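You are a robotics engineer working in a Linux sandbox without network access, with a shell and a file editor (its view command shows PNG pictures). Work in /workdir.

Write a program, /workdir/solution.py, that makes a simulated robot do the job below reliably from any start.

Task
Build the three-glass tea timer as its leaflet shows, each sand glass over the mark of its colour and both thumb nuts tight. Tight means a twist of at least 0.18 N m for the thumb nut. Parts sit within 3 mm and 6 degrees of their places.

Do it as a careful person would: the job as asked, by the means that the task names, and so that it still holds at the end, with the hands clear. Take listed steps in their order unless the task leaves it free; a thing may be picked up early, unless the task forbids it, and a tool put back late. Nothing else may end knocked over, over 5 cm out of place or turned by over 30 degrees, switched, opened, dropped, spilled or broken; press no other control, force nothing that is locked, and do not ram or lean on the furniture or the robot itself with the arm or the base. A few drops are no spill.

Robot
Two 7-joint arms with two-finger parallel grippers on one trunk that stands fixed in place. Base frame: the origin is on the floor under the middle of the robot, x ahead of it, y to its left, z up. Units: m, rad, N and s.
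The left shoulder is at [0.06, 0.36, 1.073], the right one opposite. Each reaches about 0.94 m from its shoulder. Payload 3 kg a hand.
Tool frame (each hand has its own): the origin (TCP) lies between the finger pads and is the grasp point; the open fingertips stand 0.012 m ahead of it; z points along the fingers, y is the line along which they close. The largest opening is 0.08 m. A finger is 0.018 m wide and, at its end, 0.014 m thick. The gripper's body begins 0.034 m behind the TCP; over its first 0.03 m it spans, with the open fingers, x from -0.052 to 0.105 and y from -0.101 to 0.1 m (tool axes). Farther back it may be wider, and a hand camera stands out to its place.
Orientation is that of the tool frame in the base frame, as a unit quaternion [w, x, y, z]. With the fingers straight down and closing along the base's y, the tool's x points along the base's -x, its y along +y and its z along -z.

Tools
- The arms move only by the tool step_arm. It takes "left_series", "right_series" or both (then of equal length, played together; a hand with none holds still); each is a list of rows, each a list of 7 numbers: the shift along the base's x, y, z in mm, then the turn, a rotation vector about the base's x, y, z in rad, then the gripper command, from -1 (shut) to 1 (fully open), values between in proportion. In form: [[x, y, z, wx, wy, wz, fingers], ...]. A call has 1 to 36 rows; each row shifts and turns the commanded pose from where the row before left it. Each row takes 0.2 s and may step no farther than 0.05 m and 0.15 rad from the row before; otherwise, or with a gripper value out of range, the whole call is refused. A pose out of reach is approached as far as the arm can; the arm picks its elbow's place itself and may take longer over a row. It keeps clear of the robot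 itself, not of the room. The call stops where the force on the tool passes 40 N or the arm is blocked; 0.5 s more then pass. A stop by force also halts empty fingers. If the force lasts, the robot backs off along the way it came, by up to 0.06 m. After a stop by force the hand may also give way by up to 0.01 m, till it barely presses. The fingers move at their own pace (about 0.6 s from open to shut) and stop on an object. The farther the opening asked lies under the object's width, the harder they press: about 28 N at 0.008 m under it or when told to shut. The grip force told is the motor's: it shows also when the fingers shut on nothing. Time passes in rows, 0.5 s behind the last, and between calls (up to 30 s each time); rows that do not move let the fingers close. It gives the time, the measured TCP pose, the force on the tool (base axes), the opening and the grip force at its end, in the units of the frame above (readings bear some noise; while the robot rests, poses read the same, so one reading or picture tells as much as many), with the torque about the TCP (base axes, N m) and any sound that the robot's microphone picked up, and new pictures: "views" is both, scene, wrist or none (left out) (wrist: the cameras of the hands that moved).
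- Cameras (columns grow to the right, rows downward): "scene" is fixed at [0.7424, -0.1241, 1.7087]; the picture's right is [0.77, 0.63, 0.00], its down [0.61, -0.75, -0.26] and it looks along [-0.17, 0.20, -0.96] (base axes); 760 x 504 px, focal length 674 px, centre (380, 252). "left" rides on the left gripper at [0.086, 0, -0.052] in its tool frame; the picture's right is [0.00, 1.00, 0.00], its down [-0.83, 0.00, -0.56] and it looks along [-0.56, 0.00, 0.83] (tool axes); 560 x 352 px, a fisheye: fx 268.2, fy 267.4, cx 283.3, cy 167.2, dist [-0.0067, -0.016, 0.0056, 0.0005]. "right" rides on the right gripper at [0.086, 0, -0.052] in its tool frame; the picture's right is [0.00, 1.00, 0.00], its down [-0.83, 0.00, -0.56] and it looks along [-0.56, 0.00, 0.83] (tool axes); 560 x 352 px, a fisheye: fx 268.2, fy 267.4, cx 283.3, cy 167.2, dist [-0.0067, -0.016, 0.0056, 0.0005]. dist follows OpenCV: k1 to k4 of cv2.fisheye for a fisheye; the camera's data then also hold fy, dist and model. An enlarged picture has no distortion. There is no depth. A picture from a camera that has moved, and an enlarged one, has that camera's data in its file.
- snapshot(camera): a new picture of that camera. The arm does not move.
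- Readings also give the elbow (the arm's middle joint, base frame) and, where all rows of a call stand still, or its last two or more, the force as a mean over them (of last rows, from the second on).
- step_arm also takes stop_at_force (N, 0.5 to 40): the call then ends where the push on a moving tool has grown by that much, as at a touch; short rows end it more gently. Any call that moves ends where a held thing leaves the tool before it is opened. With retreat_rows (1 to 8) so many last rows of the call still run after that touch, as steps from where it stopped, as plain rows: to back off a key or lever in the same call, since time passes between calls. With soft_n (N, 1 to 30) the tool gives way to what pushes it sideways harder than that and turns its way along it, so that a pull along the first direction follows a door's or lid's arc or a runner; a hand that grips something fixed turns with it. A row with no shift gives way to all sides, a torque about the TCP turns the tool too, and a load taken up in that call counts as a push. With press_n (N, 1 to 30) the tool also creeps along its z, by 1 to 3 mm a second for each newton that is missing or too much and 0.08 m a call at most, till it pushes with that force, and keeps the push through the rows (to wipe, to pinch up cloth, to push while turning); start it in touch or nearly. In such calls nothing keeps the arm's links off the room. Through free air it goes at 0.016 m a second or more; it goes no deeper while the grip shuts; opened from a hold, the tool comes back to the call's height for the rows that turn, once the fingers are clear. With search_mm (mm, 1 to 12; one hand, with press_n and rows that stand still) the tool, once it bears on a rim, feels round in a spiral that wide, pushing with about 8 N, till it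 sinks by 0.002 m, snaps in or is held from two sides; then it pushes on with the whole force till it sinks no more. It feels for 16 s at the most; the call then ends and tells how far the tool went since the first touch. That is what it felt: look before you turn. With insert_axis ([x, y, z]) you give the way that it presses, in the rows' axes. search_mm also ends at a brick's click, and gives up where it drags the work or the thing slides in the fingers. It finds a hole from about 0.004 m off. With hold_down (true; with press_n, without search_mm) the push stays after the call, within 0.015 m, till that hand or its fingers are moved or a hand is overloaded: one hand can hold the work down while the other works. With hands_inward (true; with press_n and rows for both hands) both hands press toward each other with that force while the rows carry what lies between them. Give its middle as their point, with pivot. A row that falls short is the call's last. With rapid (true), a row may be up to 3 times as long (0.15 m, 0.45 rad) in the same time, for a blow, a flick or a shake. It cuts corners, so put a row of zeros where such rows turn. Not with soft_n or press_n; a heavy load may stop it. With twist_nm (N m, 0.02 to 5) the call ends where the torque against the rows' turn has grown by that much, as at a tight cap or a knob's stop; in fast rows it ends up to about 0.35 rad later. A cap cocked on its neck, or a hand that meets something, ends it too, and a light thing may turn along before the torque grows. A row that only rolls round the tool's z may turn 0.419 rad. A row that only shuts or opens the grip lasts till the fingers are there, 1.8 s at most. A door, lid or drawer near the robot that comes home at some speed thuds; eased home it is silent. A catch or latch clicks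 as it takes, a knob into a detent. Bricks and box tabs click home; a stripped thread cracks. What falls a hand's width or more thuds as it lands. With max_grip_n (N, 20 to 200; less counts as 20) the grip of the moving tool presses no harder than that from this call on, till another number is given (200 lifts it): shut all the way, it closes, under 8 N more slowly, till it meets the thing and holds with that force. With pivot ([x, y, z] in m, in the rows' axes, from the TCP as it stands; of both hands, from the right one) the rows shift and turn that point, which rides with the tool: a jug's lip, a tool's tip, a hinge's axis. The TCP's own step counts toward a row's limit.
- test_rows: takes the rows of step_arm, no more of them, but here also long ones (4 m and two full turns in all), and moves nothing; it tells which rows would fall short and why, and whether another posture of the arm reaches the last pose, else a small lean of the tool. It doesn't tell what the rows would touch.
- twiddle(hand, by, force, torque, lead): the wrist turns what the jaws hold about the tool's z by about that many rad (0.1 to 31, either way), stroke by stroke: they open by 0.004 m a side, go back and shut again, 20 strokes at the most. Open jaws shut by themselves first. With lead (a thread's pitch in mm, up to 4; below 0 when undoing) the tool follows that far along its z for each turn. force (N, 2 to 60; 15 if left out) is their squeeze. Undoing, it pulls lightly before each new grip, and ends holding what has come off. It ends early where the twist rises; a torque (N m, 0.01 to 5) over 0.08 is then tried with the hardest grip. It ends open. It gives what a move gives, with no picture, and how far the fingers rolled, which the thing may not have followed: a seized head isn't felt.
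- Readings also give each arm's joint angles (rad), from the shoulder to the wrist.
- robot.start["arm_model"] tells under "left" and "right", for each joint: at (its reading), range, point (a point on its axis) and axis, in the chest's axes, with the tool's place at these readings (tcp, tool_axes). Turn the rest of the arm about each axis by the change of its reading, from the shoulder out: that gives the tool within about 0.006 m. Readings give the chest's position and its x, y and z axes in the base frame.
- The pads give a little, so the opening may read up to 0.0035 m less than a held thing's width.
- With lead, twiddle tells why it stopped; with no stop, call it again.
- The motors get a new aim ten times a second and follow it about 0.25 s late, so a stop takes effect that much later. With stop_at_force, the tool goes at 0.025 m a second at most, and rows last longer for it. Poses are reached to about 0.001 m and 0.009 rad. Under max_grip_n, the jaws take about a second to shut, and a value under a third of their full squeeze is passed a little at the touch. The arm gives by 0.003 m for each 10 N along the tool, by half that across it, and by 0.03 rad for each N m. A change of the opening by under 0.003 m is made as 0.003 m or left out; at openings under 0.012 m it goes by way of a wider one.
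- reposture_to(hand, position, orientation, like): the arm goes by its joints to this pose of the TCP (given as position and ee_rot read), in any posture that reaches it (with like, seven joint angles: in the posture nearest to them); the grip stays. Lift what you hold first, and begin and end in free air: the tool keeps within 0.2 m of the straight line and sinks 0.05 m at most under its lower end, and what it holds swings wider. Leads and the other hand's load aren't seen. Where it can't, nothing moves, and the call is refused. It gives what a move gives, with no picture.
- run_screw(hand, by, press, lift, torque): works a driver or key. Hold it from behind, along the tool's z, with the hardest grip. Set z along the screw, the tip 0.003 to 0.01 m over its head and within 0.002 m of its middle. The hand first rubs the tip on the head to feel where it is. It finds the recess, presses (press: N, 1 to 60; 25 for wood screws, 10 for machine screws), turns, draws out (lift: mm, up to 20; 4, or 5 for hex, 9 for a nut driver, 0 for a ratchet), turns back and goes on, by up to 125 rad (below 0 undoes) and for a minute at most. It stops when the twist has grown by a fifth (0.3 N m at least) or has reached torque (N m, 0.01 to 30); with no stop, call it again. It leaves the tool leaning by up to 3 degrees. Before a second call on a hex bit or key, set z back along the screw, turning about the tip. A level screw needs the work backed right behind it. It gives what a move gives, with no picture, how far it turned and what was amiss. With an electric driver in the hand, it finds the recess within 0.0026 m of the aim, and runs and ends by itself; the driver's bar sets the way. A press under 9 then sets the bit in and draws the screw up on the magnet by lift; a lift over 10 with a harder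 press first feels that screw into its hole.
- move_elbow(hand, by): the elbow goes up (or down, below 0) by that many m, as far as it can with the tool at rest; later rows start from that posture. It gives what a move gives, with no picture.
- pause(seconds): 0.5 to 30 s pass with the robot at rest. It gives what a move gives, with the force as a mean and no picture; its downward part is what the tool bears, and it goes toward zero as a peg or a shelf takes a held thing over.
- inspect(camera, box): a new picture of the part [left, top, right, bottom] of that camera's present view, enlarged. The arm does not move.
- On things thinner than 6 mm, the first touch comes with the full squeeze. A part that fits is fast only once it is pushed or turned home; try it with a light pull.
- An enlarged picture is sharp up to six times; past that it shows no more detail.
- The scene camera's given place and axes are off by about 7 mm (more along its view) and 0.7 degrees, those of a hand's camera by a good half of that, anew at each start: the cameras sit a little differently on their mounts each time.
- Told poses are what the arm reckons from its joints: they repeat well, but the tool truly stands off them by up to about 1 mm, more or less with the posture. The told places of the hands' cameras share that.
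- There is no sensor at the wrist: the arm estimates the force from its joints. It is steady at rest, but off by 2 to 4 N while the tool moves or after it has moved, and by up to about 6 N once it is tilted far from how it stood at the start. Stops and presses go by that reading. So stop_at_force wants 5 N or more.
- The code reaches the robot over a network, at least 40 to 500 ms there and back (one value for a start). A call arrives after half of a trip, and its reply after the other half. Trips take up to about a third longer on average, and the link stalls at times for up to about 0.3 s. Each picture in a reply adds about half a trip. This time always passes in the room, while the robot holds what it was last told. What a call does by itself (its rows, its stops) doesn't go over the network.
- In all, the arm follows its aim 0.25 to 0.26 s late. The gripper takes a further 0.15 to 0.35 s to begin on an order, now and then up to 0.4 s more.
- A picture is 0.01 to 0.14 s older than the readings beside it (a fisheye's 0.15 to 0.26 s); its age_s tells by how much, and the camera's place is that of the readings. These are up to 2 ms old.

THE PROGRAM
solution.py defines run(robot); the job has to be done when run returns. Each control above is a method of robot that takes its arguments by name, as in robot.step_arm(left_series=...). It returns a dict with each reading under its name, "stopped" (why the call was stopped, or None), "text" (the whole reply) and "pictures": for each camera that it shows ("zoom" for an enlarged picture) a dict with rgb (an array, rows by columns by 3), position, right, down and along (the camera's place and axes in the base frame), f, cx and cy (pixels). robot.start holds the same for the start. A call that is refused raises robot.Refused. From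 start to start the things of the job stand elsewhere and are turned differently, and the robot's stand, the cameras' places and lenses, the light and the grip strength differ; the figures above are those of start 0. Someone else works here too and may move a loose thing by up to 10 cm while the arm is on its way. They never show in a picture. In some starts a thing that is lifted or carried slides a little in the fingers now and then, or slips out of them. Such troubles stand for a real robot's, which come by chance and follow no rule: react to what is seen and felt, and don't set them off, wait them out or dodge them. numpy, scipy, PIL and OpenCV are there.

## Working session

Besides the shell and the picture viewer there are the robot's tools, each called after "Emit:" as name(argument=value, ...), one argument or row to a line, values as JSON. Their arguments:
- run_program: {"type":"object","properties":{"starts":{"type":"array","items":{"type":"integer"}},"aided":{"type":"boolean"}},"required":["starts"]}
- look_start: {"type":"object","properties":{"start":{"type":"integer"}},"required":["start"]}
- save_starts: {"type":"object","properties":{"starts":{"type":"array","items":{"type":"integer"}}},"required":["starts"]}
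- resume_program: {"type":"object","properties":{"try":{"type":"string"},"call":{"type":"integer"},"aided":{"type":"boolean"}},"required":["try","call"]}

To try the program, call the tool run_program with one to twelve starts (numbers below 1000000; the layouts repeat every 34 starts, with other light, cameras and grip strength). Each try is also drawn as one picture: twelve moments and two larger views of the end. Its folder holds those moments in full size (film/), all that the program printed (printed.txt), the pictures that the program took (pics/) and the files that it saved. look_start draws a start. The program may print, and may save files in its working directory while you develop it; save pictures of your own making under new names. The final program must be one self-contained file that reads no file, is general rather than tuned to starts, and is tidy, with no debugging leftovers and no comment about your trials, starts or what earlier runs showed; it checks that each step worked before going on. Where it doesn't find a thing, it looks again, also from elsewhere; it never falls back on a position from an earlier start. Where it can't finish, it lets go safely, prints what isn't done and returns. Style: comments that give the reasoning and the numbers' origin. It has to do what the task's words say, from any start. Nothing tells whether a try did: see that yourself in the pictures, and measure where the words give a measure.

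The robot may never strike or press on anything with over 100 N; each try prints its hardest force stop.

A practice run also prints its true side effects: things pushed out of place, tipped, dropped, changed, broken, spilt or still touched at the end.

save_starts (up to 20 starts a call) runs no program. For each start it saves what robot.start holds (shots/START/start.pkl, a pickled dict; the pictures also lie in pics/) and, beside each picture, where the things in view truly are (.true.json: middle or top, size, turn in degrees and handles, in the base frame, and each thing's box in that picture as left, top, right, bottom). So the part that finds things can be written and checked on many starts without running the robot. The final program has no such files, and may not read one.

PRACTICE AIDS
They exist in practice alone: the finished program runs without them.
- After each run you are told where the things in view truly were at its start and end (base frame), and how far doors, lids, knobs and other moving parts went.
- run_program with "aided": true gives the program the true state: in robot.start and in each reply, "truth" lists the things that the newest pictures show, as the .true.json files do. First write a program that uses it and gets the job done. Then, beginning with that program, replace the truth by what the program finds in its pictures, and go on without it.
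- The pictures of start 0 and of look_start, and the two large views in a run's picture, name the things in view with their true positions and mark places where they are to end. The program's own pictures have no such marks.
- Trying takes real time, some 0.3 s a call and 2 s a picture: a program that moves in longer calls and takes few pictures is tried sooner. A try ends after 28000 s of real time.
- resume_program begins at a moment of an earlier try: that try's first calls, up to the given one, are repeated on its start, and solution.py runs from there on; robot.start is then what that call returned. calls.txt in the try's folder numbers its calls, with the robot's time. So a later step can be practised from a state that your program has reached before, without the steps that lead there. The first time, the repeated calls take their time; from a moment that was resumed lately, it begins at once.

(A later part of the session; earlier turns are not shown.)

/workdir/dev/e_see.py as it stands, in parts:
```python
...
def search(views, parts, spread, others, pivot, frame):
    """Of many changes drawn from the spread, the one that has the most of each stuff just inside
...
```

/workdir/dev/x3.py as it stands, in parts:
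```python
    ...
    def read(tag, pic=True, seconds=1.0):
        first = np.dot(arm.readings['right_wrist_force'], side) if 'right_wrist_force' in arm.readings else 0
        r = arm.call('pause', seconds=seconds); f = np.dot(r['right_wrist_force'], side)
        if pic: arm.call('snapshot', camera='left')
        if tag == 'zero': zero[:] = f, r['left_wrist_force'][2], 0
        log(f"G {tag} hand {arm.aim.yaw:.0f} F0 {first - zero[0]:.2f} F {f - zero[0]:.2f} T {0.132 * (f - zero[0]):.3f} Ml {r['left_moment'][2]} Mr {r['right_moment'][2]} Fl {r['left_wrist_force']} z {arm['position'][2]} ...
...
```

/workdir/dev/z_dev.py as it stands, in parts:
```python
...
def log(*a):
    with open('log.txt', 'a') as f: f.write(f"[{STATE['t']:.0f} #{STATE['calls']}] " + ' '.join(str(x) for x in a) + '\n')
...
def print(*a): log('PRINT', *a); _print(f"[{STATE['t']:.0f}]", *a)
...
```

Emit:
run_program(
  starts=[15,4,70,3,9,1,17,19,20,21,23,24],
  aided=true,
)

```text
start 15: the program ran to its end; ended at 1701 s after 844 calls; force stops 4, the hardest at 40 N; side effects: none; picture: runs/023_start15/film.png
truly, at the start (base frame, m): timer base middle [0.779, 0.162, 0.793], turned 2.0 degrees; green sand glass middle [0.502, -0.029, 0.787], turned -5.0 degrees; yellow sand glass middle [0.371, -0.019, 0.787], turned -5.0 degrees; red sand glass middle [0.437, -0.024, 0.787], turned -5.0 degrees; timer pillar middle [0.703, 0.038, 0.787], turned 20.0 degrees; timer pillar middle [0.769, 0.061, 0.787], turned 20.0 degrees; timer top bar middle [0.401, 0.169, 0.751], turned -3.0 degrees; thumb nut middle [0.783, -0.037, 0.738], turned 149.0 degrees; thumb nut middle [0.581, -0.046, 0.738], turned 0.0 degrees; leaflet middle [0.651, 0.403, 0.863], turned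 15.0 degrees; sand glass rack middle [0.437, -0.024, 0.738], turned -5.0 degrees; ribbed rest middle [0.401, 0.169, 0.738], turned -3.0 degrees; peg board middle [0.736, 0.05, 0.747], turned 20.0 degrees
truly, at the end (base frame, m): timer base middle [0.536, 0.062, 0.793], turned -17.0 degrees; green sand glass middle [0.505, 0.072, 0.793], turned -7.0 degrees; yellow sand glass middle [0.536, 0.062, 0.793], turned -22.0 degrees; red sand glass middle [0.566, 0.053, 0.793], turned 38.0 degrees; timer pillar middle [0.597, 0.043, 0.793], turned 18.0 degrees; timer pillar middle [0.475, 0.081, 0.793], turned -10.0 degrees; timer top bar middle [0.535, 0.062, 0.843], turned -17.0 degrees; thumb nut middle [0.475, 0.081, 0.856], turned 159.0 degrees; thumb nut middle [0.597, 0.043, 0.856], turned -15.0 degrees; leaflet middle [0.651, 0.403, 0.863], turned 15.0 degrees; ribbed rest middle [0.401, 0.169, 0.738], turned -3.0 degrees
[1280] Looking again: the fingers did not stay on the nut (stopped in row 6 (left hand): the force on the tool passed its limit at 40 N (the readings are from after the stop); the commanded pose is now the measured one).
[1521] Looking again: the fingers did not stay on the nut (stopped in row 6 (left hand): the force on the tool passed its limit at 40 N (the readings are from after the stop); the commanded pose is now the measured one).
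[1666] Looking again: the fingers did not stay on the nut (stopped in row 12 (left hand): the force on the tool passed its limit at 40 N (the readings are from after the stop); the commanded pose is now the measured one).
[1701] ^^^^^^^^^^^^^^^
  File "solution.py", line 2226, in g
    log('>', name, show(self, *a)); return f(self, *a, **k)
                                           ~^^^^^^^^^^^^^^^
  File "solution.py", line 1734, in take_stock
    self.use(arm)
    ~~~~~~~~^^^^^
  File "solution.py", line 1690, in use
    arm.move(replace(ready_pose(arm), yaw=arm.aim.yaw))
    ~~~~~~~~^^^^^^^^^^^^^^^^^^^^^^^^^^^^^^^^^^^^^^^^^^^
  File "solution.py", line 234, in move
    reply = self.call("step_arm", **{f"{self.name}_series": rows}, **options)
  File "solution.py", line 2172, in call
    if STATE['t'] > CAP: raise TimeoutError('dev cap')
                         ^^^^^^^^^^^^^^^^^^^^^^^^^^^^^
TimeoutError: dev cap

start 4: the program ran to its end; ended at 1701 s after 861 calls; force stops 1, the hardest at 40 N; side effects: none; picture: runs/023_start4/film.png
truly, at the start (base frame, m): timer base middle [0.673, 0.046, 0.793], turned 148.0 degrees; green sand glass middle [0.577, -0.077, 0.787], turned 2.0 degrees; yellow sand glass middle [0.445, -0.082, 0.787], turned 2.0 degrees; red sand glass middle [0.511, -0.079, 0.787], turned 2.0 degrees; timer pillar middle [0.816, -0.046, 0.787], turned -22.0 degrees; timer pillar middle [0.881, -0.072, 0.787], turned -22.0 degrees; timer top bar middle [0.434, 0.078, 0.751], turned -25.0 degrees; thumb nut middle [0.635, -0.095, 0.738], turned -98.0 degrees; thumb nut middle [0.7, -0.107, 0.738], turned -44.0 degrees; leaflet middle [0.621, 0.341, 0.863], turned -1.0 degrees; ribbed rest middle [0.434,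 0.078, 0.738], turned -25.0 degrees; sand glass rack middle [0.511, -0.079, 0.738], turned 2.0 degrees; peg board middle [0.849, -0.059, 0.747], turned -22.0 degrees
truly, at the end (base frame, m): timer base middle [0.673, 0.091, 0.793], turned 69.0 degrees; green sand glass middle [0.661, 0.061, 0.793], turned -62.0 degrees; yellow sand glass middle [0.672, 0.091, 0.793], turned -65.0 degrees; red sand glass middle [0.684, 0.121, 0.793], turned -81.0 degrees; timer pillar middle [0.65, 0.032, 0.793], turned -71.0 degrees; timer pillar middle [0.696, 0.151, 0.793], turned -178.0 degrees; timer top bar middle [0.673, 0.092, 0.843], turned -111.0 degrees; thumb nut middle [0.65, 0.032, 0.856], turned 159.0 degrees; thumb nut middle [0.695, 0.151, 0.856], turned -54.0 degrees; peg board middle [0.849, -0.059, 0.747], turned -22.0 degrees; sand glass rack middle [0.511, -0.079, 0.738], turned 2.0 degrees
[731] Looking again: the nut was not caught.
[794] Looking again: the left hand did not get where it should (stopped in row 21 (left hand): the arm was blocked (forearm on something outside); the commanded pose is now the measured one).
[903] Looking again: the nut was not caught.
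[1031] Looking again: the nut was not caught.
[1277] Looking again: the nut was not caught.
[1390] Looking again: the fingers did not stay on the nut (stopped in row 20 (right hand): the held thing left the tool; the commanded pose is now the measured one).
[1532] Looking again: the nut was not caught.
[1661] Looking again: the nut was not caught.
[1701]                                     ~^^^^^^^^^^^^^^^
  File "solution.py", line 1737, in take_stock
    arm.fly(Pose(np.add((x, y[arm.name], SURVEY_Z), shift), yaw, tilt))
    ~~~~~~~^^^^^^^^^^^^^^^^^^^^^^^^^^^^^^^^^^^^^^^^^^^^^^^^^^^^^^^^^^^^
  File "solution.py", line 259, in fly
    return self.move(*map(self.within_reach, way), step=0.045)
           ~~~~~~~~~^^^^^^^^^^^^^^^^^^^^^^^^^^^^^^^^^^^^^^^^^^
  File "solution.py", line 234, in move
    reply = self.call("step_arm", **{f"{self.name}_series": rows}, **options)
  File "solution.py", line 2172, in call
    if STATE['t'] > CAP: raise TimeoutError('dev cap')
                         ^^^^^^^^^^^^^^^^^^^^^^^^^^^^^
TimeoutError: dev cap

start 70: the program ran to its end; ended at 965 s after 520 calls; force stops 0; side effects: none; picture: runs/023_start70/film.png
truly, at the start (base frame, m): timer base middle [0.62, -0.054, 0.793], turned -44.0 degrees; green sand glass middle [0.448, -0.073, 0.787], turned 7.0 degrees; yellow sand glass middle [0.317, -0.089, 0.787], turned 7.0 degrees; red sand glass middle [0.382, -0.081, 0.787], turned 7.0 degrees; timer pillar middle [0.719, 0.079, 0.787], turned 1.0 degrees; timer pillar middle [0.789, 0.081, 0.787], turned 1.0 degrees; timer top bar middle [0.44, 0.055, 0.751], turned -22.0 degrees; thumb nut middle [0.497, 0.137, 0.738], turned 99.0 degrees; thumb nut middle [0.585, 0.059, 0.738], turned 39.0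 degrees; leaflet middle [0.622, 0.351, 0.863], turned -2.0 degrees; sand glass rack middle [0.382, -0.081, 0.738], turned 7.0 degrees; ribbed rest middle [0.44, 0.055, 0.738], turned -22.0 degrees; peg board middle [0.754, 0.08, 0.747], turned 1.0 degrees
truly, at the end (base frame, m): timer base middle [0.625, -0.054, 0.793], turned -56.0 degrees; green sand glass middle [0.607, -0.028, 0.793], turned -5.0 degrees; yellow sand glass middle [0.625, -0.054, 0.793], turned -20.0 degrees; red sand glass middle [0.643, -0.081, 0.793], turned 25.0 degrees; timer pillar middle [0.589, -0.001, 0.793], turned -10.0 degrees; timer pillar middle [0.661, -0.107, 0.793], turned -39.0 degrees; timer top bar middle [0.625, -0.053, 0.843], turned -55.0 degrees; thumb nut middle [0.588, -0.001, 0.856], turned 47.0 degrees; thumb nut middle [0.661, -0.107, 0.856], turned -9.0 degrees
[965] The timer is built; its nuts bore 0.29 and 0.24 N m.

start 3: the program ran to its end; ended at 1701 s after 1051 calls; force stops 7, the hardest at 40 N; side effects: none; picture: runs/023_start3/film.png
truly, at the start (base frame, m): timer base middle [0.44, 0.155, 0.793], turned 3.0 degrees; green sand glass middle [0.466, -0.075, 0.787], turned -2.0 degrees; yellow sand glass middle [0.334, -0.07, 0.787], turned -2.0 degrees; red sand glass middle [0.4, -0.072, 0.787], turned -2.0 degrees; timer pillar middle [0.726, 0.07, 0.787], turned -18.0 degrees; timer pillar middle [0.793, 0.048, 0.787], turned -18.0 degrees; timer top bar middle [0.344, 0.045, 0.751], turned -22.0 degrees; thumb nut middle [0.405, -0.139, 0.738], turned 33.0 degrees; thumb nut middle [0.626, -0.011, 0.738], turned -174.0 degrees; leaflet middle [0.649, 0.319, 0.863], turned -2.0 degrees; sand glass rack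 middle [0.4, -0.072, 0.738], turned -2.0 degrees; ribbed rest middle [0.344, 0.045, 0.738], turned -22.0 degrees
truly, at the end (base frame, m): timer base middle [0.467, 0.127, 0.793], turned -19.0 degrees; green sand glass middle [0.437, 0.137, 0.793], turned -4.0 degrees; yellow sand glass middle [0.467, 0.127, 0.793], turned -19.0 degrees; red sand glass middle [0.497, 0.116, 0.793], turned 7.0 degrees; timer pillar middle [0.406, 0.147, 0.793], turned -36.0 degrees; timer pillar middle [0.528, 0.106, 0.793], turned 9.0 degrees; timer top bar middle [0.467, 0.127, 0.843], turned -18.0 degrees; thumb nut middle [0.528, 0.106, 0.856], turned -13.0 degrees; thumb nut middle [0.407, 0.147, 0.856], turned -122.0 degrees
[711] Looking again: the fingers did not stay on the nut (they slid down).
[869] Looking again: the fingers did not stay on the nut (stopped in row 2 (left hand): the force on the tool passed its limit at 40 N (the readings are from after the stop); the commanded pose is now the measured one).
[1010] Looking again: the fingers did not stay on the nut (stopped in row 20 (left hand): the held thing left the tool; the commanded pose is now the measured one).
[1090] Looking again: the right hand did not get where it should (out of reach).
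[1525] Looking again: the fingers did not stay on the nut (stopped in row 1 (left hand): the force on the tool passed its limit at 40 N (the readings are from after the stop); the commanded pose is now the measured one).
[1642] Looking again: the fingers did not stay on the nut (stopped in row 18 (left hand): the held thing left the tool; the commanded pose is now the measured one).
[1701] tighten
    self.use(helper)
    ~~~~~~~~^^^^^^^^
  File "solution.py", line 1688, in use
    self.park(next(other for other in self.arms if other is not arm))
    ~~~~~~~~~^^^^^^^^^^^^^^^^^^^^^^^^^^^^^^^^^^^^^^^^^^^^^^^^^^^^^^^^
  File "solution.py", line 1683, in park
    arm.move(Pose(np.multiply(PARK, [1, arm.side, 1]), arm.aim.yaw))
    ~~~~~~~~^^^^^^^^^^^^^^^^^^^^^^^^^^^^^^^^^^^^^^^^^^^^^^^^^^^^^^^^
  File "solution.py", line 234, in move
    reply = self.call("step_arm", **{f"{self.name}_series": rows}, **options)
  File "solution.py", line 2172, in call
    if STATE['t'] > CAP: raise TimeoutError('dev cap')
                         ^^^^^^^^^^^^^^^^^^^^^^^^^^^^^
TimeoutError: dev cap

start 9: the program ran to its end; ended at 1501 s after 893 calls; force stops 0; side effects: none; picture: runs/023_start9/film.png
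truly, at the start (base frame, m): timer base middle [0.638, 0.107, 0.793], turned 171.0 degrees; green sand glass middle [0.464, -0.086, 0.787], turned -5.0 degrees; yellow sand glass middle [0.333, -0.074, 0.787], turned -5.0 degrees; red sand glass middle [0.398, -0.08, 0.787], turned -5.0 degrees; timer pillar middle [0.677, -0.02, 0.787], turned 31.0 degrees; timer pillar middle [0.737, 0.017, 0.787], turned 31.0 degrees; timer top bar middle [0.343, 0.067, 0.751], turned -28.0 degrees; thumb nut middle [0.543, -0.075, 0.738], turned 105.0 degrees; thumb nut middle [0.818, -0.044, 0.738], turned 60.0 degrees; leaflet middle [0.541, 0.326, 0.863], turned 5.0 degrees; sand glass rack middle [0.398, -0.08, 0.738], turned -5.0 degrees; peg board middle [0.707, -0.001, 0.747], turned 31.0 degrees; ribbed rest middle [0.343, 0.067, 0.738], turned -28.0 degrees
truly, at the end (base frame, m): timer base middle [0.669, 0.089, 0.793], turned 73.0 degrees; green sand glass middle [0.66, 0.059, 0.793], turned -80.0 degrees; yellow sand glass middle [0.669, 0.09, 0.793], turned -67.0 degrees; red sand glass middle [0.679, 0.12, 0.793], turned -83.0 degrees; timer pillar middle [0.689, 0.151, 0.793], turned -124.0 degrees; timer pillar middle [0.65, 0.029, 0.793], turned -61.0 degrees; timer top bar middle [0.67, 0.089, 0.843], turned -107.0 degrees; thumb nut middle [0.65, 0.028, 0.856], turned -50.0 degrees; thumb nut middle [0.688, 0.15, 0.856], turned 67.0 degrees; leaflet middle [0.541, 0.326, 0.863], turned 5.0 degrees
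[1025] Looking again: the fingers did not stay on the nut (stopped in row 20 (left hand): the held thing left the tool; the commanded pose is now the measured one).
[1158] Looking again: the fingers did not stay on the nut (stopped in row 15 (left hand): the held thing left the tool; the commanded pose is now the measured one).
[1348] Looking again: the fingers did not stay on the nut (they slid down).
[1501] The timer is built; its nuts bore 0.23 and 0.30 N m.

start 1: the program ran to its end; ended at 1700 s after 957 calls; force stops 1, the hardest at 40 N; side effects: none; picture: runs/023_start1/film.png
truly, at the start (base frame, m): timer base middle [0.779, 0.166, 0.793], turned 178.0 degrees; green sand glass middle [0.498, -0.02, 0.787], turned -4.0 degrees; yellow sand glass middle [0.367, -0.012, 0.787], turned -4.0 degrees; red sand glass middle [0.432, -0.016, 0.787], turned -4.0 degrees; timer pillar middle [0.734, 0.037, 0.787], turned -4.0 degrees; timer pillar middle [0.804, 0.032, 0.787], turned -4.0 degrees; timer top bar middle [0.44, 0.169, 0.751], turned 20.0 degrees; thumb nut middle [0.58, -0.016, 0.738], turned -99.0 degrees; thumb nut middle [0.513, 0.087, 0.738], turned 154.0 degrees; leaflet middle [0.62, 0.366, 0.863], turned -7.0 degrees; peg board middle [0.769, 0.035, 0.747], turned -4.0 degrees; ribbed rest middle [0.44, 0.169, 0.738], turned 20.0 degrees; sand glass rack middle [0.432, -0.016, 0.738], turned -4.0 degrees
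truly, at the end (base frame, m): timer base middle [0.521, 0.11, 0.793], turned -152.0 degrees; green sand glass middle [0.548, 0.126, 0.793], turned -35.0 degrees; yellow sand glass middle [0.52, 0.11, 0.793], turned -41.0 degrees; red sand glass middle [0.492, 0.095, 0.793], turned -78.0 degrees; timer pillar middle [0.465, 0.08, 0.793], turned -64.0 degrees; timer pillar middle [0.577, 0.141, 0.793], turned -53.0 degrees; timer top bar middle [0.52, 0.111, 0.843], turned 29.0 degrees; thumb nut middle [0.465, 0.08, 0.856], turned 118.0 degrees; thumb nut middle [0.577, 0.141, 0.861], turned -14.0 degrees; ribbed rest middle [0.44, 0.169, 0.738], turned 20.0 degrees; peg board middle [0.769, 0.035, 0.747], turned -4.0 degrees; leaflet middle [0.62, 0.366, 0.863], turned -7.0 degrees; sand glass rack middle [0.432, -0.016, 0.738], turned -4.0 degrees; small tea syrup bottle middle [0.97, 0.102, 0.79], turned 0.0 degrees; small mint syrup bottle middle [1.05, 0.142, 0.79], turned 0.0 degrees
[275] Looking again: the yellow glass is not in the fingers.
[755] Looking again: the nut was not caught.
[876] Looking again: the fingers did not stay on the nut (stopped in row 7 (right hand): the held thing left the tool; the commanded pose is now the measured one).
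[998] Looking again: the fingers did not stay on the nut (stopped in row 10 (right hand): the held thing left the tool; the commanded pose is now the measured one).
[1150] Looking again: the nut was not caught.
[1261] Looking again: the right hand did not get where it should (out of reach).
[1394] Looking again: the nut was not caught.
[1537] Looking again: the fingers did not stay on the nut (stopped in row 20 (right hand): the force on the tool passed its limit at 40 N (the readings are from after the stop); the commanded pose is now the measured one).
[1700] 82, in park
    self.regroup(arm)
    ~~~~~~~~~~~~^^^^^
  File "solution.py", line 1676, in regroup
    arm.fly(arm.aim.at_height(max(ready_pose(arm).p[2], arm.aim.p[2])))
    ~~~~~~~^^^^^^^^^^^^^^^^^^^^^^^^^^^^^^^^^^^^^^^^^^^^^^^^^^^^^^^^^^^^
  File "solution.py", line 259, in fly
    return self.move(*map(self.within_reach, way), step=0.045)
           ~~~~~~~~~^^^^^^^^^^^^^^^^^^^^^^^^^^^^^^^^^^^^^^^^^^
  File "solution.py", line 234, in move
    reply = self.call("step_arm", **{f"{self.name}_series": rows}, **options)
  File "solution.py", line 2172, in call
    if STATE['t'] > CAP: raise TimeoutError('dev cap')
                         ^^^^^^^^^^^^^^^^^^^^^^^^^^^^^
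TimeoutError: dev cap

start 17: the program ran to its end; ended at 1221 s after 697 calls; force stops 0; side effects: none; picture: runs/023_start17/film.png
truly, at the start (base frame, m): timer base middle [0.611, 0.034, 0.793], turned -7.0 degrees; green sand glass middle [0.466, -0.07, 0.787], turned 9.0 degrees; yellow sand glass middle [0.335, -0.092, 0.787], turned 9.0 degrees; red sand glass middle [0.401, -0.081, 0.787], turned 9.0 degrees; timer pillar middle [0.641, -0.052, 0.787], turned -34.0 degrees; timer pillar middle [0.699, -0.091, 0.787], turned -34.0 degrees; timer top bar middle [0.386, 0.057, 0.751], turned -10.0 degrees; thumb nut middle [0.855, -0.016, 0.738], turned -163.0 degrees; thumb nut middle [0.755, 0.149, 0.738], turned -147.0 degrees; leaflet middle [0.66, 0.324, 0.863], turned 5.0 degrees; ribbed rest middle [0.386, 0.057, 0.738], turned -10.0 degrees; sand glass rack middle [0.401, -0.081, 0.738], turned 9.0 degrees; peg board middle [0.67, -0.072, 0.747], turned -34.0 degrees
truly, at the end (base frame, m): timer base middle [0.584, 0.07, 0.793], turned -22.0 degrees; green sand glass middle [0.555, 0.082, 0.793], turned -29.0 degrees; yellow sand glass middle [0.585, 0.069, 0.793], turned -26.0 degrees; red sand glass middle [0.614, 0.058, 0.793], turned -38.0 degrees; timer pillar middle [0.643, 0.046, 0.793], turned 4.0 degrees; timer pillar middle [0.525, 0.093, 0.793], turned -54.0 degrees; timer top bar middle [0.584, 0.07, 0.843], turned -21.0 degrees; thumb nut middle [0.643, 0.046, 0.856], turned 47.0 degrees; thumb nut middle [0.525, 0.093, 0.856], turned -149.0 degrees
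[487] Looking again: the nut is not where it was.
[994] Looking again: the nut was not caught.
[1221] The timer is built; its nuts bore 0.28 and 0.27 N m.

start 19: the program ran to its end; ended at 1704 s after 859 calls; force stops 3, the hardest at 40 N; side effects: none; picture: runs/023_start19/film.png
truly, at the start (base frame, m): timer base middle [0.674, 0.089, 0.793], turned -122.0 degrees; green sand glass middle [0.536, -0.085, 0.787], turned -2.0 degrees; yellow sand glass middle [0.404, -0.08, 0.787], turned -2.0 degrees; red sand glass middle [0.47, -0.082, 0.787], turned -2.0 degrees; timer pillar middle [0.781, -0.084, 0.787], turned 3.0 degrees; timer pillar middle [0.851, -0.08, 0.787], turned 3.0 degrees; timer top bar middle [0.453, 0.11, 0.751], turned -18.0 degrees; thumb nut middle [0.843, 0.041, 0.738], turned -33.0 degrees; thumb nut middle [0.718, -0.042, 0.738], turned 62.0 degrees; ribbed rest middle [0.453, 0.11, 0.738], turned -18.0 degrees; leaflet middle [0.645, 0.333, 0.863], turned 1.0 degrees; sand glass rack middle [0.47, -0.082, 0.738], turned -2.0 degrees; peg board middle [0.816, -0.082, 0.747], turned 3.0 degrees
truly, at the end (base frame, m): timer base middle [0.683, -0.025, 0.793], turned -118.0 degrees; green sand glass middle [0.699, 0.003, 0.793], turned 16.0 degrees; yellow sand glass middle [0.683, -0.025, 0.793], turned -2.0 degrees; red sand glass middle [0.668, -0.053, 0.793], turned -121.0 degrees; timer pillar middle [0.654, -0.081, 0.793], turned -38.0 degrees; timer pillar middle [0.712, 0.032, 0.793], turned -53.0 degrees; timer top bar middle [0.683, -0.025, 0.843], turned 63.0 degrees; thumb nut middle [0.713, 0.032, 0.856], turned -155.0 degrees; thumb nut middle [0.653, -0.081, 0.856], turned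 -114.0 degrees; peg board middle [0.816, -0.082, 0.747], turned 3.0 degrees; sand glass rack middle [0.47, -0.082, 0.738], turned -2.0 degrees; small tea syrup bottle middle [1.02, 0.052, 0.79], turned 0.0 degrees; ribbed rest middle [0.453, 0.11, 0.738], turned -18.0 degrees; leaflet middle [0.65, 0.34, 0.863], turned 0.0 degrees; small hibiscus syrup bottle middle [1.1, -0.038, 0.79], turned 0.0 degrees; small mint syrup bottle middle [1.1, 0.092, 0.79], turned 0.0 degrees
[830] Looking again: the fingers did not stay on the nut (stopped in row 17 (left hand): the held thing left the tool; the commanded pose is now the measured one).
[940] Looking again: the fingers did not stay on the nut (stopped in row 20 (left hand): the force on the tool passed its limit at 40 N (the readings are from after the stop); the commanded pose is now the measured one).
[1059] Looking again: the fingers did not stay on the nut (stopped in row 18 (left hand): the held thing left the tool; the commanded pose is now the measured one).
[1184] Looking again: the nut was not caught.
[1226] Looking again: the base is not to be seen.
[1495] Looking again: the fingers did not stay on the nut (stopped in row 19 (right hand): the force on the tool passed its limit at 40 N (the readings are from after the stop); the commanded pose is now the measured one).
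[1613] Looking again: the fingers did not stay on the nut (stopped in row 16 (left hand): the held thing left the tool; the commanded pose is now the measured one).
[1704]      ~^^^^^^^^^^^^^^^
  File "solution.py", line 2226, in g
    log('>', name, show(self, *a)); return f(self, *a, **k)
                                           ~^^^^^^^^^^^^^^^
  File "solution.py", line 2082, in tighten
    arm.set_opening(HANDLING["nut"].opening)
    ~~~~~~~~~~~~~~~^^^^^^^^^^^^^^^^^^^^^^^^^
  File "solution.py", line 304, in set_opening
    self.call("step_arm", **{f"{self.name}_series": [[0.0] * 6 + [self.fingers]]})
    ~~~~~~~~~^^^^^^^^^^^^^^^^^^^^^^^^^^^^^^^^^^^^^^^^^^^^^^^^^^^^^^^^^^^^^^^^^^^^^
  File "solution.py", line 2172, in call
    if STATE['t'] > CAP: raise TimeoutError('dev cap')
                         ^^^^^^^^^^^^^^^^^^^^^^^^^^^^^
TimeoutError: dev cap

start 20: the program ran to its end; ended at 1701 s after 919 calls; force stops 0; side effects: none; picture: runs/023_start20/film.png
truly, at the start (base frame, m): timer base middle [0.632, -0.047, 0.793], turned 99.0 degrees; green sand glass middle [0.479, -0.086, 0.787], turned -5.0 degrees; yellow sand glass middle [0.347, -0.075, 0.787], turned -5.0 degrees; red sand glass middle [0.413, -0.081, 0.787], turned -5.0 degrees; timer pillar middle [0.762, -0.062, 0.787], turned 23.0 degrees; timer pillar middle [0.827, -0.034, 0.787], turned 23.0 degrees; timer top bar middle [0.393, 0.005, 0.751], turned -10.0 degrees; thumb nut middle [0.544, 0.011, 0.738], turned -171.0 degrees; thumb nut middle [0.619, 0.078, 0.738], turned -51.0 degrees; leaflet middle [0.547, 0.258, 0.863], turned 13.0 degrees; ribbed rest middle [0.393, 0.005, 0.738], turned -10.0 degrees; sand glass rack middle [0.413, -0.081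, 0.738], turned -5.0 degrees
truly, at the end (base frame, m): timer base middle [0.563, 0.031, 0.793], turned 33.0 degrees; green sand glass middle [0.535, 0.013, 0.793], turned -23.0 degrees; yellow sand glass middle [0.562, 0.03, 0.793], turned -36.0 degrees; red sand glass middle [0.589, 0.048, 0.793], turned -32.0 degrees; timer pillar middle [0.509, -0.004, 0.793], turned -48.0 degrees; timer pillar middle [0.616, 0.066, 0.793], turned -34.0 degrees; timer top bar middle [0.563, 0.031, 0.843], turned 34.0 degrees; thumb nut middle [0.616, 0.066, 0.861], turned -20.0 degrees; thumb nut middle [0.509, -0.004, 0.856], turned -3.0 degrees; ribbed rest middle [0.393, 0.005, 0.738], turned -10.0 degrees; sand glass rack middle [0.413, -0.081, 0.738], turned -5.0 degrees; peg board middle [0.795, -0.048, 0.747], turned 23.0 degrees; leaflet middle [0.547, 0.258, 0.863], turned 13.0 degrees; small tea syrup bottle middle [0.92, 0.052, 0.79], turned 0.0 degrees; small mint syrup bottle middle [1.0, 0.092, 0.79], turned 0.0 degrees; small hibiscus syrup bottle middle [1.0, -0.038, 0.79], turned 0.0 degrees
[709] Looking again: the fingers did not stay on the nut (stopped in row 20 (right hand): the held thing left the tool; the commanded pose is now the measured one).
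[854] Looking again: the fingers did not stay on the nut (stopped in row 4 (right hand): the held thing left the tool; the commanded pose is now the measured one).
[981] Looking again: the nut was not caught.
[1087] Looking again: the fingers did not stay on the nut (stopped in row 20 (right hand): the held thing left the tool; the commanded pose is now the measured one).
[1204] Looking again: the fingers did not stay on the nut (stopped in row 20 (right hand): the held thing left the tool; the commanded pose is now the measured one).
[1324] Looking again: the fingers did not stay on the nut (stopped in row 16 (right hand): the held thing left the tool; the commanded pose is now the measured one).
[1447] Looking again: the nut was not caught.
[1596] Looking again: the nut was not caught.
[1701]      ~^^^^^^^^^^^^^^^
  File "solution.py", line 2226, in g
    log('>', name, show(self, *a)); return f(self, *a, **k)
                                           ~^^^^^^^^^^^^^^^
  File "solution.py", line 2082, in tighten
    arm.set_opening(HANDLING["nut"].opening)
    ~~~~~~~~~~~~~~~^^^^^^^^^^^^^^^^^^^^^^^^^
  File "solution.py", line 304, in set_opening
    self.call("step_arm", **{f"{self.name}_series": [[0.0] * 6 + [self.fingers]]})
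    ~~~~~~~~~^^^^^^^^^^^^^^^^^^^^^^^^^^^^^^^^^^^^^^^^^^^^^^^^^^^^^^^^^^^^^^^^^^^^^
  File "solution.py", line 2172, in call
    if STATE['t'] > CAP: raise TimeoutError('dev cap')
                         ^^^^^^^^^^^^^^^^^^^^^^^^^^^^^
TimeoutError: dev cap

start 21: the program ran to its end; ended at 1580 s after 736 calls; force stops 1, the hardest at 40 N; side effects: none; picture: runs/023_start21/film.png
truly, at the start (base frame, m): timer base middle [0.706, 0.068, 0.793], turned 179.0 degrees; green sand glass middle [0.483, -0.044, 0.787], turned -3.0 degrees; yellow sand glass middle [0.351, -0.037, 0.787], turned -3.0 degrees; red sand glass middle [0.417, -0.04, 0.787], turned -3.0 degrees; timer pillar middle [0.832, 0.037, 0.787], turned 2.0 degrees; timer pillar middle [0.902, 0.04, 0.787], turned 2.0 degrees; timer top bar middle [0.497, 0.095, 0.751], turned 23.0 degrees; thumb nut middle [0.727, -0.016, 0.738], turned -52.0 degrees; thumb nut middle [0.778, -0.052, 0.738], turned -103.0 degrees; leaflet middle [0.576, 0.33, 0.863], turned -10.0 degrees; sand glass rack middle [0.417, -0.04, 0.738], turned -3.0 degrees; ribbed rest middle [0.497, 0.095, 0.738], turned 23.0 degrees
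truly, at the end (base frame, m): timer base middle [0.761, 0.025, 0.793], turned 78.0 degrees; green sand glass middle [0.754, -0.006, 0.793], turned -75.0 degrees; yellow sand glass middle [0.761, 0.025, 0.793], turned -63.0 degrees; red sand glass middle [0.768, 0.056, 0.794], turned -93.0 degrees; timer pillar middle [0.747, -0.037, 0.793], turned -114.0 degrees; timer pillar middle [0.774, 0.088, 0.793], turned 37.0 degrees; timer top bar middle [0.76, 0.025, 0.843], turned -102.0 degrees; thumb nut middle [0.747, -0.038, 0.856], turned 77.0 degrees; thumb nut middle [0.774, 0.087, 0.856], turned 180.0 degrees
[1140] Looking again: the nut was not caught.
[1286] Looking again: the fingers did not stay on the nut (stopped in row 17 (left hand): the held thing left the tool; the commanded pose is now the measured one).
[1422] Looking again: the fingers did not stay on the nut (stopped in row 20 (left hand): the held thing left the tool; the commanded pose is now the measured one).
[1580] The timer is built; its nuts bore 0.22 and 0.24 N m.

start 23: the program ran to its end; ended at 1131 s after 685 calls; force stops 1, the hardest at 40 N; side effects: none; picture: runs/023_start23/film.png
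truly, at the start (base frame, m): timer base middle [0.372, 0.096, 0.793], turned -168.0 degrees; green sand glass middle [0.546, -0.09, 0.787], turned 0.0 degrees; yellow sand glass middle [0.414, -0.091, 0.787], turned 0.0 degrees; red sand glass middle [0.48, -0.09, 0.787], turned 0.0 degrees; timer pillar middle [0.689, 0.005, 0.787], turned -9.0 degrees; timer pillar middle [0.758, -0.007, 0.787], turned -9.0 degrees; timer top bar middle [0.352, -0.014, 0.751], turned 0.0 degrees; thumb nut middle [0.605, 0.01, 0.738], turned 163.0 degrees; thumb nut middle [0.832, -0.052, 0.738], turned -54.0 degrees; leaflet middle [0.644, 0.284, 0.863], turned 4.0 degrees; sand glass rack middle [0.48, -0.09, 0.738], turned 0.0 degrees; peg board middle [0.724, -0.001, 0.747], turned -9.0 degrees; ribbed rest middle [0.352, -0.014, 0.738], turned 0.0 degrees
truly, at the end (base frame, m): timer base middle [0.379, 0.06, 0.793], turned -171.0 degrees; green sand glass middle [0.411, 0.066, 0.793], turned 37.0 degrees; yellow sand glass middle [0.378, 0.06, 0.793], turned 34.0 degrees; red sand glass middle [0.347, 0.055, 0.793], turned 9.0 degrees; timer pillar middle [0.316, 0.05, 0.793], turned -33.0 degrees; timer pillar middle [0.441, 0.071, 0.793], turned 31.0 degrees; timer top bar middle [0.379, 0.06, 0.843], turned 10.0 degrees; thumb nut middle [0.316, 0.05, 0.856], turned -140.0 degrees; thumb nut middle [0.442, 0.071, 0.856], turned -167.0 degrees
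[843] Looking again: the right hand did not get where it should (out of reach).
[1131] The timer is built; its nuts bore 0.26 and 0.24 N m.

start 24: the program ran to its end; ended at 1701 s after 902 calls; force stops 0; side effects: none; picture: runs/023_start24/film.png
truly, at the start (base frame, m): timer base middle [0.65, -0.017, 0.793], turned 175.0 degrees; green sand glass middle [0.453, -0.092, 0.787], turned -2.0 degrees; red sand glass middle [0.387, -0.089, 0.787], turned -2.0 degrees; timer pillar middle [0.744, 0.066, 0.787], turned 21.0 degrees; timer pillar middle [0.809, 0.091, 0.787], turned 21.0 degrees; timer top bar middle [0.332, 0.031, 0.751], turned 6.0 degrees; thumb nut middle [0.575, 0.141, 0.738], turned 58.0 degrees; thumb nut middle [0.64, 0.178, 0.738], turned 17.0 degrees; leaflet middle [0.54, 0.325, 0.863], turned 4.0 degrees; sand glass rack middle [0.387, -0.089, 0.738], turned -2.0 degrees; peg board middle [0.777, 0.079, 0.747], turned 21.0 degrees; ribbed rest middle [0.332, 0.031, 0.738], turned 6.0 degrees; small tea syrup bottle middle [0.92, 0.052, 0.79], turned 0.0 degrees
truly, at the end (base frame, m): timer base middle [0.613, 0.071, 0.793], turned 44.0 degrees; green sand glass middle [0.59, 0.049, 0.793], turned -111.0 degrees; yellow sand glass middle [0.613, 0.071, 0.793], turned -100.0 degrees; red sand glass middle [0.636, 0.093, 0.793], turned -128.0 degrees; timer pillar middle [0.567, 0.026, 0.793], turned -176.0 degrees; timer pillar middle [0.659, 0.115, 0.793], turned -127.0 degrees; timer top bar middle [0.613, 0.07, 0.843], turned -136.0 degrees; thumb nut middle [0.567, 0.026, 0.856], turned -111.0 degrees; thumb nut middle [0.659, 0.115, 0.856], turned 120.0 degrees; peg board middle [0.776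, 0.078, 0.747], turned 21.0 degrees; small tea syrup bottle middle [0.92, 0.052, 0.79], turned 0.0 degrees; sand glass rack middle [0.387, -0.089, 0.738], turned -2.0 degrees; ribbed rest middle [0.332, 0.031, 0.738], turned 6.0 degrees; leaflet middle [0.54, 0.325, 0.863], turned 4.0 degrees; small mint syrup bottle middle [1.0, 0.092, 0.79], turned 0.0 degrees; small hibiscus syrup bottle middle [1.0, -0.038, 0.79], turned 0.0 degrees
[747] Looking again: the fingers did not stay on the nut (stopped in row 20 (left hand): the held thing left the tool; the commanded pose is now the measured one).
[974] Looking again: the nut was not caught.
[1086] Looking again: the fingers did not stay on the nut (stopped in row 20 (right hand): the held thing left the tool; the commanded pose is now the measured one).
[1215] Looking again: the fingers did not stay on the nut (stopped in row 17 (right hand): the held thing left the tool; the commanded pose is now the measured one).
[1328] Looking again: the fingers did not stay on the nut (stopped in row 18 (right hand): the held thing left the tool; the commanded pose is now the measured one).
[1455] Looking again: the nut was not caught.
[1584] Looking again: the fingers did not stay on the nut (stopped in row 20 (right hand): the held thing left the tool; the commanded pose is now the measured one).
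[1701]      ~^^^^^^^^^^^^^^^
  File "solution.py", line 2226, in g
    log('>', name, show(self, *a)); return f(self, *a, **k)
                                           ~^^^^^^^^^^^^^^^
  File "solution.py", line 2082, in tighten
    arm.set_opening(HANDLING["nut"].opening)
    ~~~~~~~~~~~~~~~^^^^^^^^^^^^^^^^^^^^^^^^^
  File "solution.py", line 304, in set_opening
    self.call("step_arm", **{f"{self.name}_series": [[0.0] * 6 + [self.fingers]]})
    ~~~~~~~~~^^^^^^^^^^^^^^^^^^^^^^^^^^^^^^^^^^^^^^^^^^^^^^^^^^^^^^^^^^^^^^^^^^^^^
  File "solution.py", line 2172, in call
    if STATE['t'] > CAP: raise TimeoutError('dev cap')
                         ^^^^^^^^^^^^^^^^^^^^^^^^^^^^^
TimeoutError: dev cap
```

```bash
cd /workdir; cat > tmp/g3.py <<'EOF'
import re,sys
wrap=lambda a:(a+180)%360-180
for f in sys.argv[1:]:
    L=open(f+'/log.txt').read().splitlines()
    print('==',f); last=None; out=[]; d=''
    for l in L:
        m=re.search(r'rel (-?[\d.]+) nz ([\d.]+) byaw (-?[\d.]+)',l)
        if '> screw_home' in l:
            if out: print('  ',' '.join(out))
            out=[re.search(r"'(\w+) cost",l).group(1)[0]+re.search(r"', (-?)0.064",l).group(1)]
        if 'see_timer' in l and 'fit' in l:
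            v=[float(x) for x in re.search(r' d \[(.*?)\]',l).group(1).split()]; d=f"<{(v[0]**2+v[1]**2)**.5:.0f}mm>"
            if out: out.append(d)
        if '] stroke' in l and m:
            a=re.search(r'stroke (\d+) P(\d+) T (-?[\d.]+) slack ([\d.]+)',l); r=float(m.group(1)); g=l.split(' g ')[1].split()[0]
            if int(a.group(1))<=100 and float(a.group(4))<0.0002: out.append(f"P{a.group(2)}:{-wrap(r-last):.0f}/{a.group(1)}:T{100*float(a.group(3)):.0f}")
        if m: last=float(m.group(1))
        if 'PRINT Look' in l and out: out.append('!'+re.sub(r'.*again: |the fingers did not stay on the nut |stopped in |\(\w+ hand\)|the force on the tool |the held thing ','',l)[:22]+f' g{g}'); print('  ',' '.join(out)); out=[]
    print('  ',' '.join(out))
EOF
python3 tmp/g3.py runs/023_start{15,70,3,9,1,17,20,21,23}
```

```text
== runs/023_start15
   l <3mm> P0:85/100:T3 <1mm> P0:14/100:T10 <1mm> P0:9/100:T12 <0mm> P12:7/100:T20 <0mm> P15:3/100:T16 <1mm> P15:3/100:T18 <1mm> P15:4/100:T9 <2mm> P15:2/100:T32 <0mm> <0mm>
   l- <3mm> P0:75/100:T10 <2mm> P0:5/100:T2 <0mm> P0:8/100:T1 <1mm> P12:11/100:T20 <1mm> P15:3/100:T18 <2mm> !(row 6 : passed its li g21.1
   l- <1mm> P0:1/100:T12 <4mm> P0:2/100:T14 <0mm> P0:2/100:T13 <1mm> P12:2/100:T16 <2mm> P15:3/100:T15 <1mm> P15:1/100:T2 <2mm> !(row 6 : passed its li g20.7
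   l- <1mm> P0:1/100:T-1 <4mm> P0:1/100:T-0 <2mm> !(row 12 : passed its l g21.0
   
== runs/023_start70
   l- <3mm> P0:89/100:T17 <1mm> P0:31/100:T29 <2mm> P0:14/100:T34 <5mm> <1mm>
   r <4mm> P0:97/100:T17 <2mm> P0:6/100:T2 <1mm> P0:17/100:T24 <2mm> P12:6/100:T26 <0mm>
== runs/023_start3
   l P0:73/75:T5 <4mm> P0:99/100:T14 <1mm> P0:20/100:T21 <4mm> P0:12/100:T20 <6mm> P12:4/100:T30 <1mm> !(they slid down). g24.4
   l <0mm> P0:3/100:T14 <6mm> P0:3/100:T3 <1mm> P0:3/100:T13 <2mm> P12:3/100:T15 <1mm> !(row 2 : passed its li g24.1
   l <0mm> P0:2/100:T10 <3mm> P0:3/100:T20 <2mm> P0:4/100:T19 <9mm> !(row 20 : left the too g24.1
   l <0mm> P0:3/100:T8 <4mm> P0:2/100:T8 <1mm> P0:1/100:T-3 <0mm> P12:3/100:T25 <2mm> P15:4/100:T27 <2mm> <2mm> <0mm> <0mm>
   l- P0:91/90:T-1 <3mm> P0:87/100:T18 <0mm> P0:14/100:T25 <1mm> !(row 1 : passed its li g23.9
   l- <0mm> P0:7/100:T18 <5mm> P0:5/100:T16 <2mm> !(row 18 : left the too g24.2
   
== runs/023_start9
   l <3mm> P0:74/100:T8 <2mm> P0:11/100:T-2 <1mm> P0:4/100:T7 <0mm> P12:28/100:T19 <1mm> P15:9/100:T13 <0mm> P15:7/100:T12 <2mm> P15:4/100:T25 <3mm> P15:3/100:T23 <3mm> <1mm> <1mm> <1mm>
   l- <5mm> P0:89/100:T30 <2mm> P0:17/100:T0 <5mm> !(row 20 : left the too g22.8
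   l- <0mm> P0:5/100:T26 <2mm> P0:3/100:T21 <5mm> !(row 15 : left the too g23.1
   l- <0mm> P0:3/100:T21 <2mm> P0:1/100:T22 <0mm> P0:2/100:T14 <1mm> P12:4/100:T17 <1mm> P15:3/100:T22 <0mm> !(they slid down). g23.3
   l- <0mm> P0:3/100:T17 <3mm> P0:2/100:T18 <2mm> P0:3/100:T30 <1mm> P12:3/100:T34 <1mm>
== runs/023_start1
   r- <1mm> P0:94/100:T22 <1mm> P0:12/100:T27 <9mm> !the nut was not caught g28.9
   r- <0mm> P0:3/100:T21 <7mm> !(row 7 : left the tool g29.4
   r- <0mm> P0:3/100:T-10 <6mm> !(row 10 : left the too g29.3
   r- <0mm> P0:4/100:T25 <2mm> P0:3/100:T12 <5mm> P0:2/100:T1 <8mm> !the nut was not caught g29.1
   r- <0mm> P0:3/100:T18 <7mm> !the nut was not caught g29.0
   r- <0mm> P0:2/100:T18 <1mm> P0:4/100:T21 <3mm> !(row 20 : passed its l g29.0
   r- <0mm> P0:3/100:T18 <1mm> P0:2/100:T20 <4mm> P0:4/100:T27 <4mm> P12:2/100:T24 <6mm>
== runs/023_start17
   l- <1mm> P0:97/100:T11 <3mm> P0:47/100:T28 <2mm> P0:9/100:T18 <0mm> P12:10/100:T6 <1mm> P15:6/100:T44 <2mm> <1mm> <0mm> <1mm>
   l !the nut was not caught g44.1
   l <2mm> P0:101/100:T-0 <1mm> P0:98/100:T27 <2mm> P0:38/100:T10 <1mm> P12:23/100:T14 <3mm> P15:7/100:T6 <1mm> P15:6/100:T44 <1mm>
== runs/023_start20
   r <4mm> P0:71/100:T8 <0mm> P0:28/100:T9 <2mm> !(row 20 : left the too g22.0
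   r <0mm> P0:5/100:T16 <4mm> P0:2/100:T15 <6mm> P0:1/100:T15 <9mm> !(row 4 : left the tool g21.6
   r <0mm> P0:4/100:T19 <3mm> P0:1/100:T5 <9mm> !the nut was not caught g21.6
   r <0mm> !(row 20 : left the too g21.6
   r <0mm> P0:2/100:T16 <6mm> !(row 20 : left the too g21.9
   r <0mm> P0:2/100:T14 <5mm> <4mm> !(row 16 : left the too g22.7
   r <0mm> P0:3/100:T19 <7mm> <6mm> !the nut was not caught g22.1
   r <0mm> P0:3/100:T20 <3mm> P0:2/100:T24 <4mm> P0:1/100:T19 <6mm> !the nut was not caught g22.0
   r <0mm>
== runs/023_start21
   r <4mm> P0:90/100:T10 <4mm> P0:42/100:T17 <1mm> P0:23/100:T22 <2mm> P12:10/100:T16 <1mm> P15:6/100:T26 <1mm> <2mm>
   l- <1mm> P0:83/100:T15 <1mm> P0:20/100:T22 <7mm> !the nut was not caught g27.3
   l- <0mm> P0:12/100:T18 <5mm> !(row 17 : left the too g26.8
   l- <0mm> P0:5/100:T30 <2mm> !(row 20 : left the too g27.3
   l- <0mm> P0:3/100:T24 <2mm> P0:2/100:T32 <5mm>
== runs/023_start23
   r- <4mm> P0:91/100:T12 <1mm> P0:28/100:T17 <1mm> P0:4/100:T6 <1mm> P12:10/100:T21 <1mm> P15:8/100:T14 <3mm> P15:6/100:T20 <1mm> P15:5/100:T38 <4mm> P15:3/100:T26 <3mm> !the right hand did not g31.0
   l <4mm> P0:96/100:T24 <1mm> P0:31/100:T18 <1mm> P0:9/100:T18 <1mm> P12:9/100:T35 <6mm>
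```

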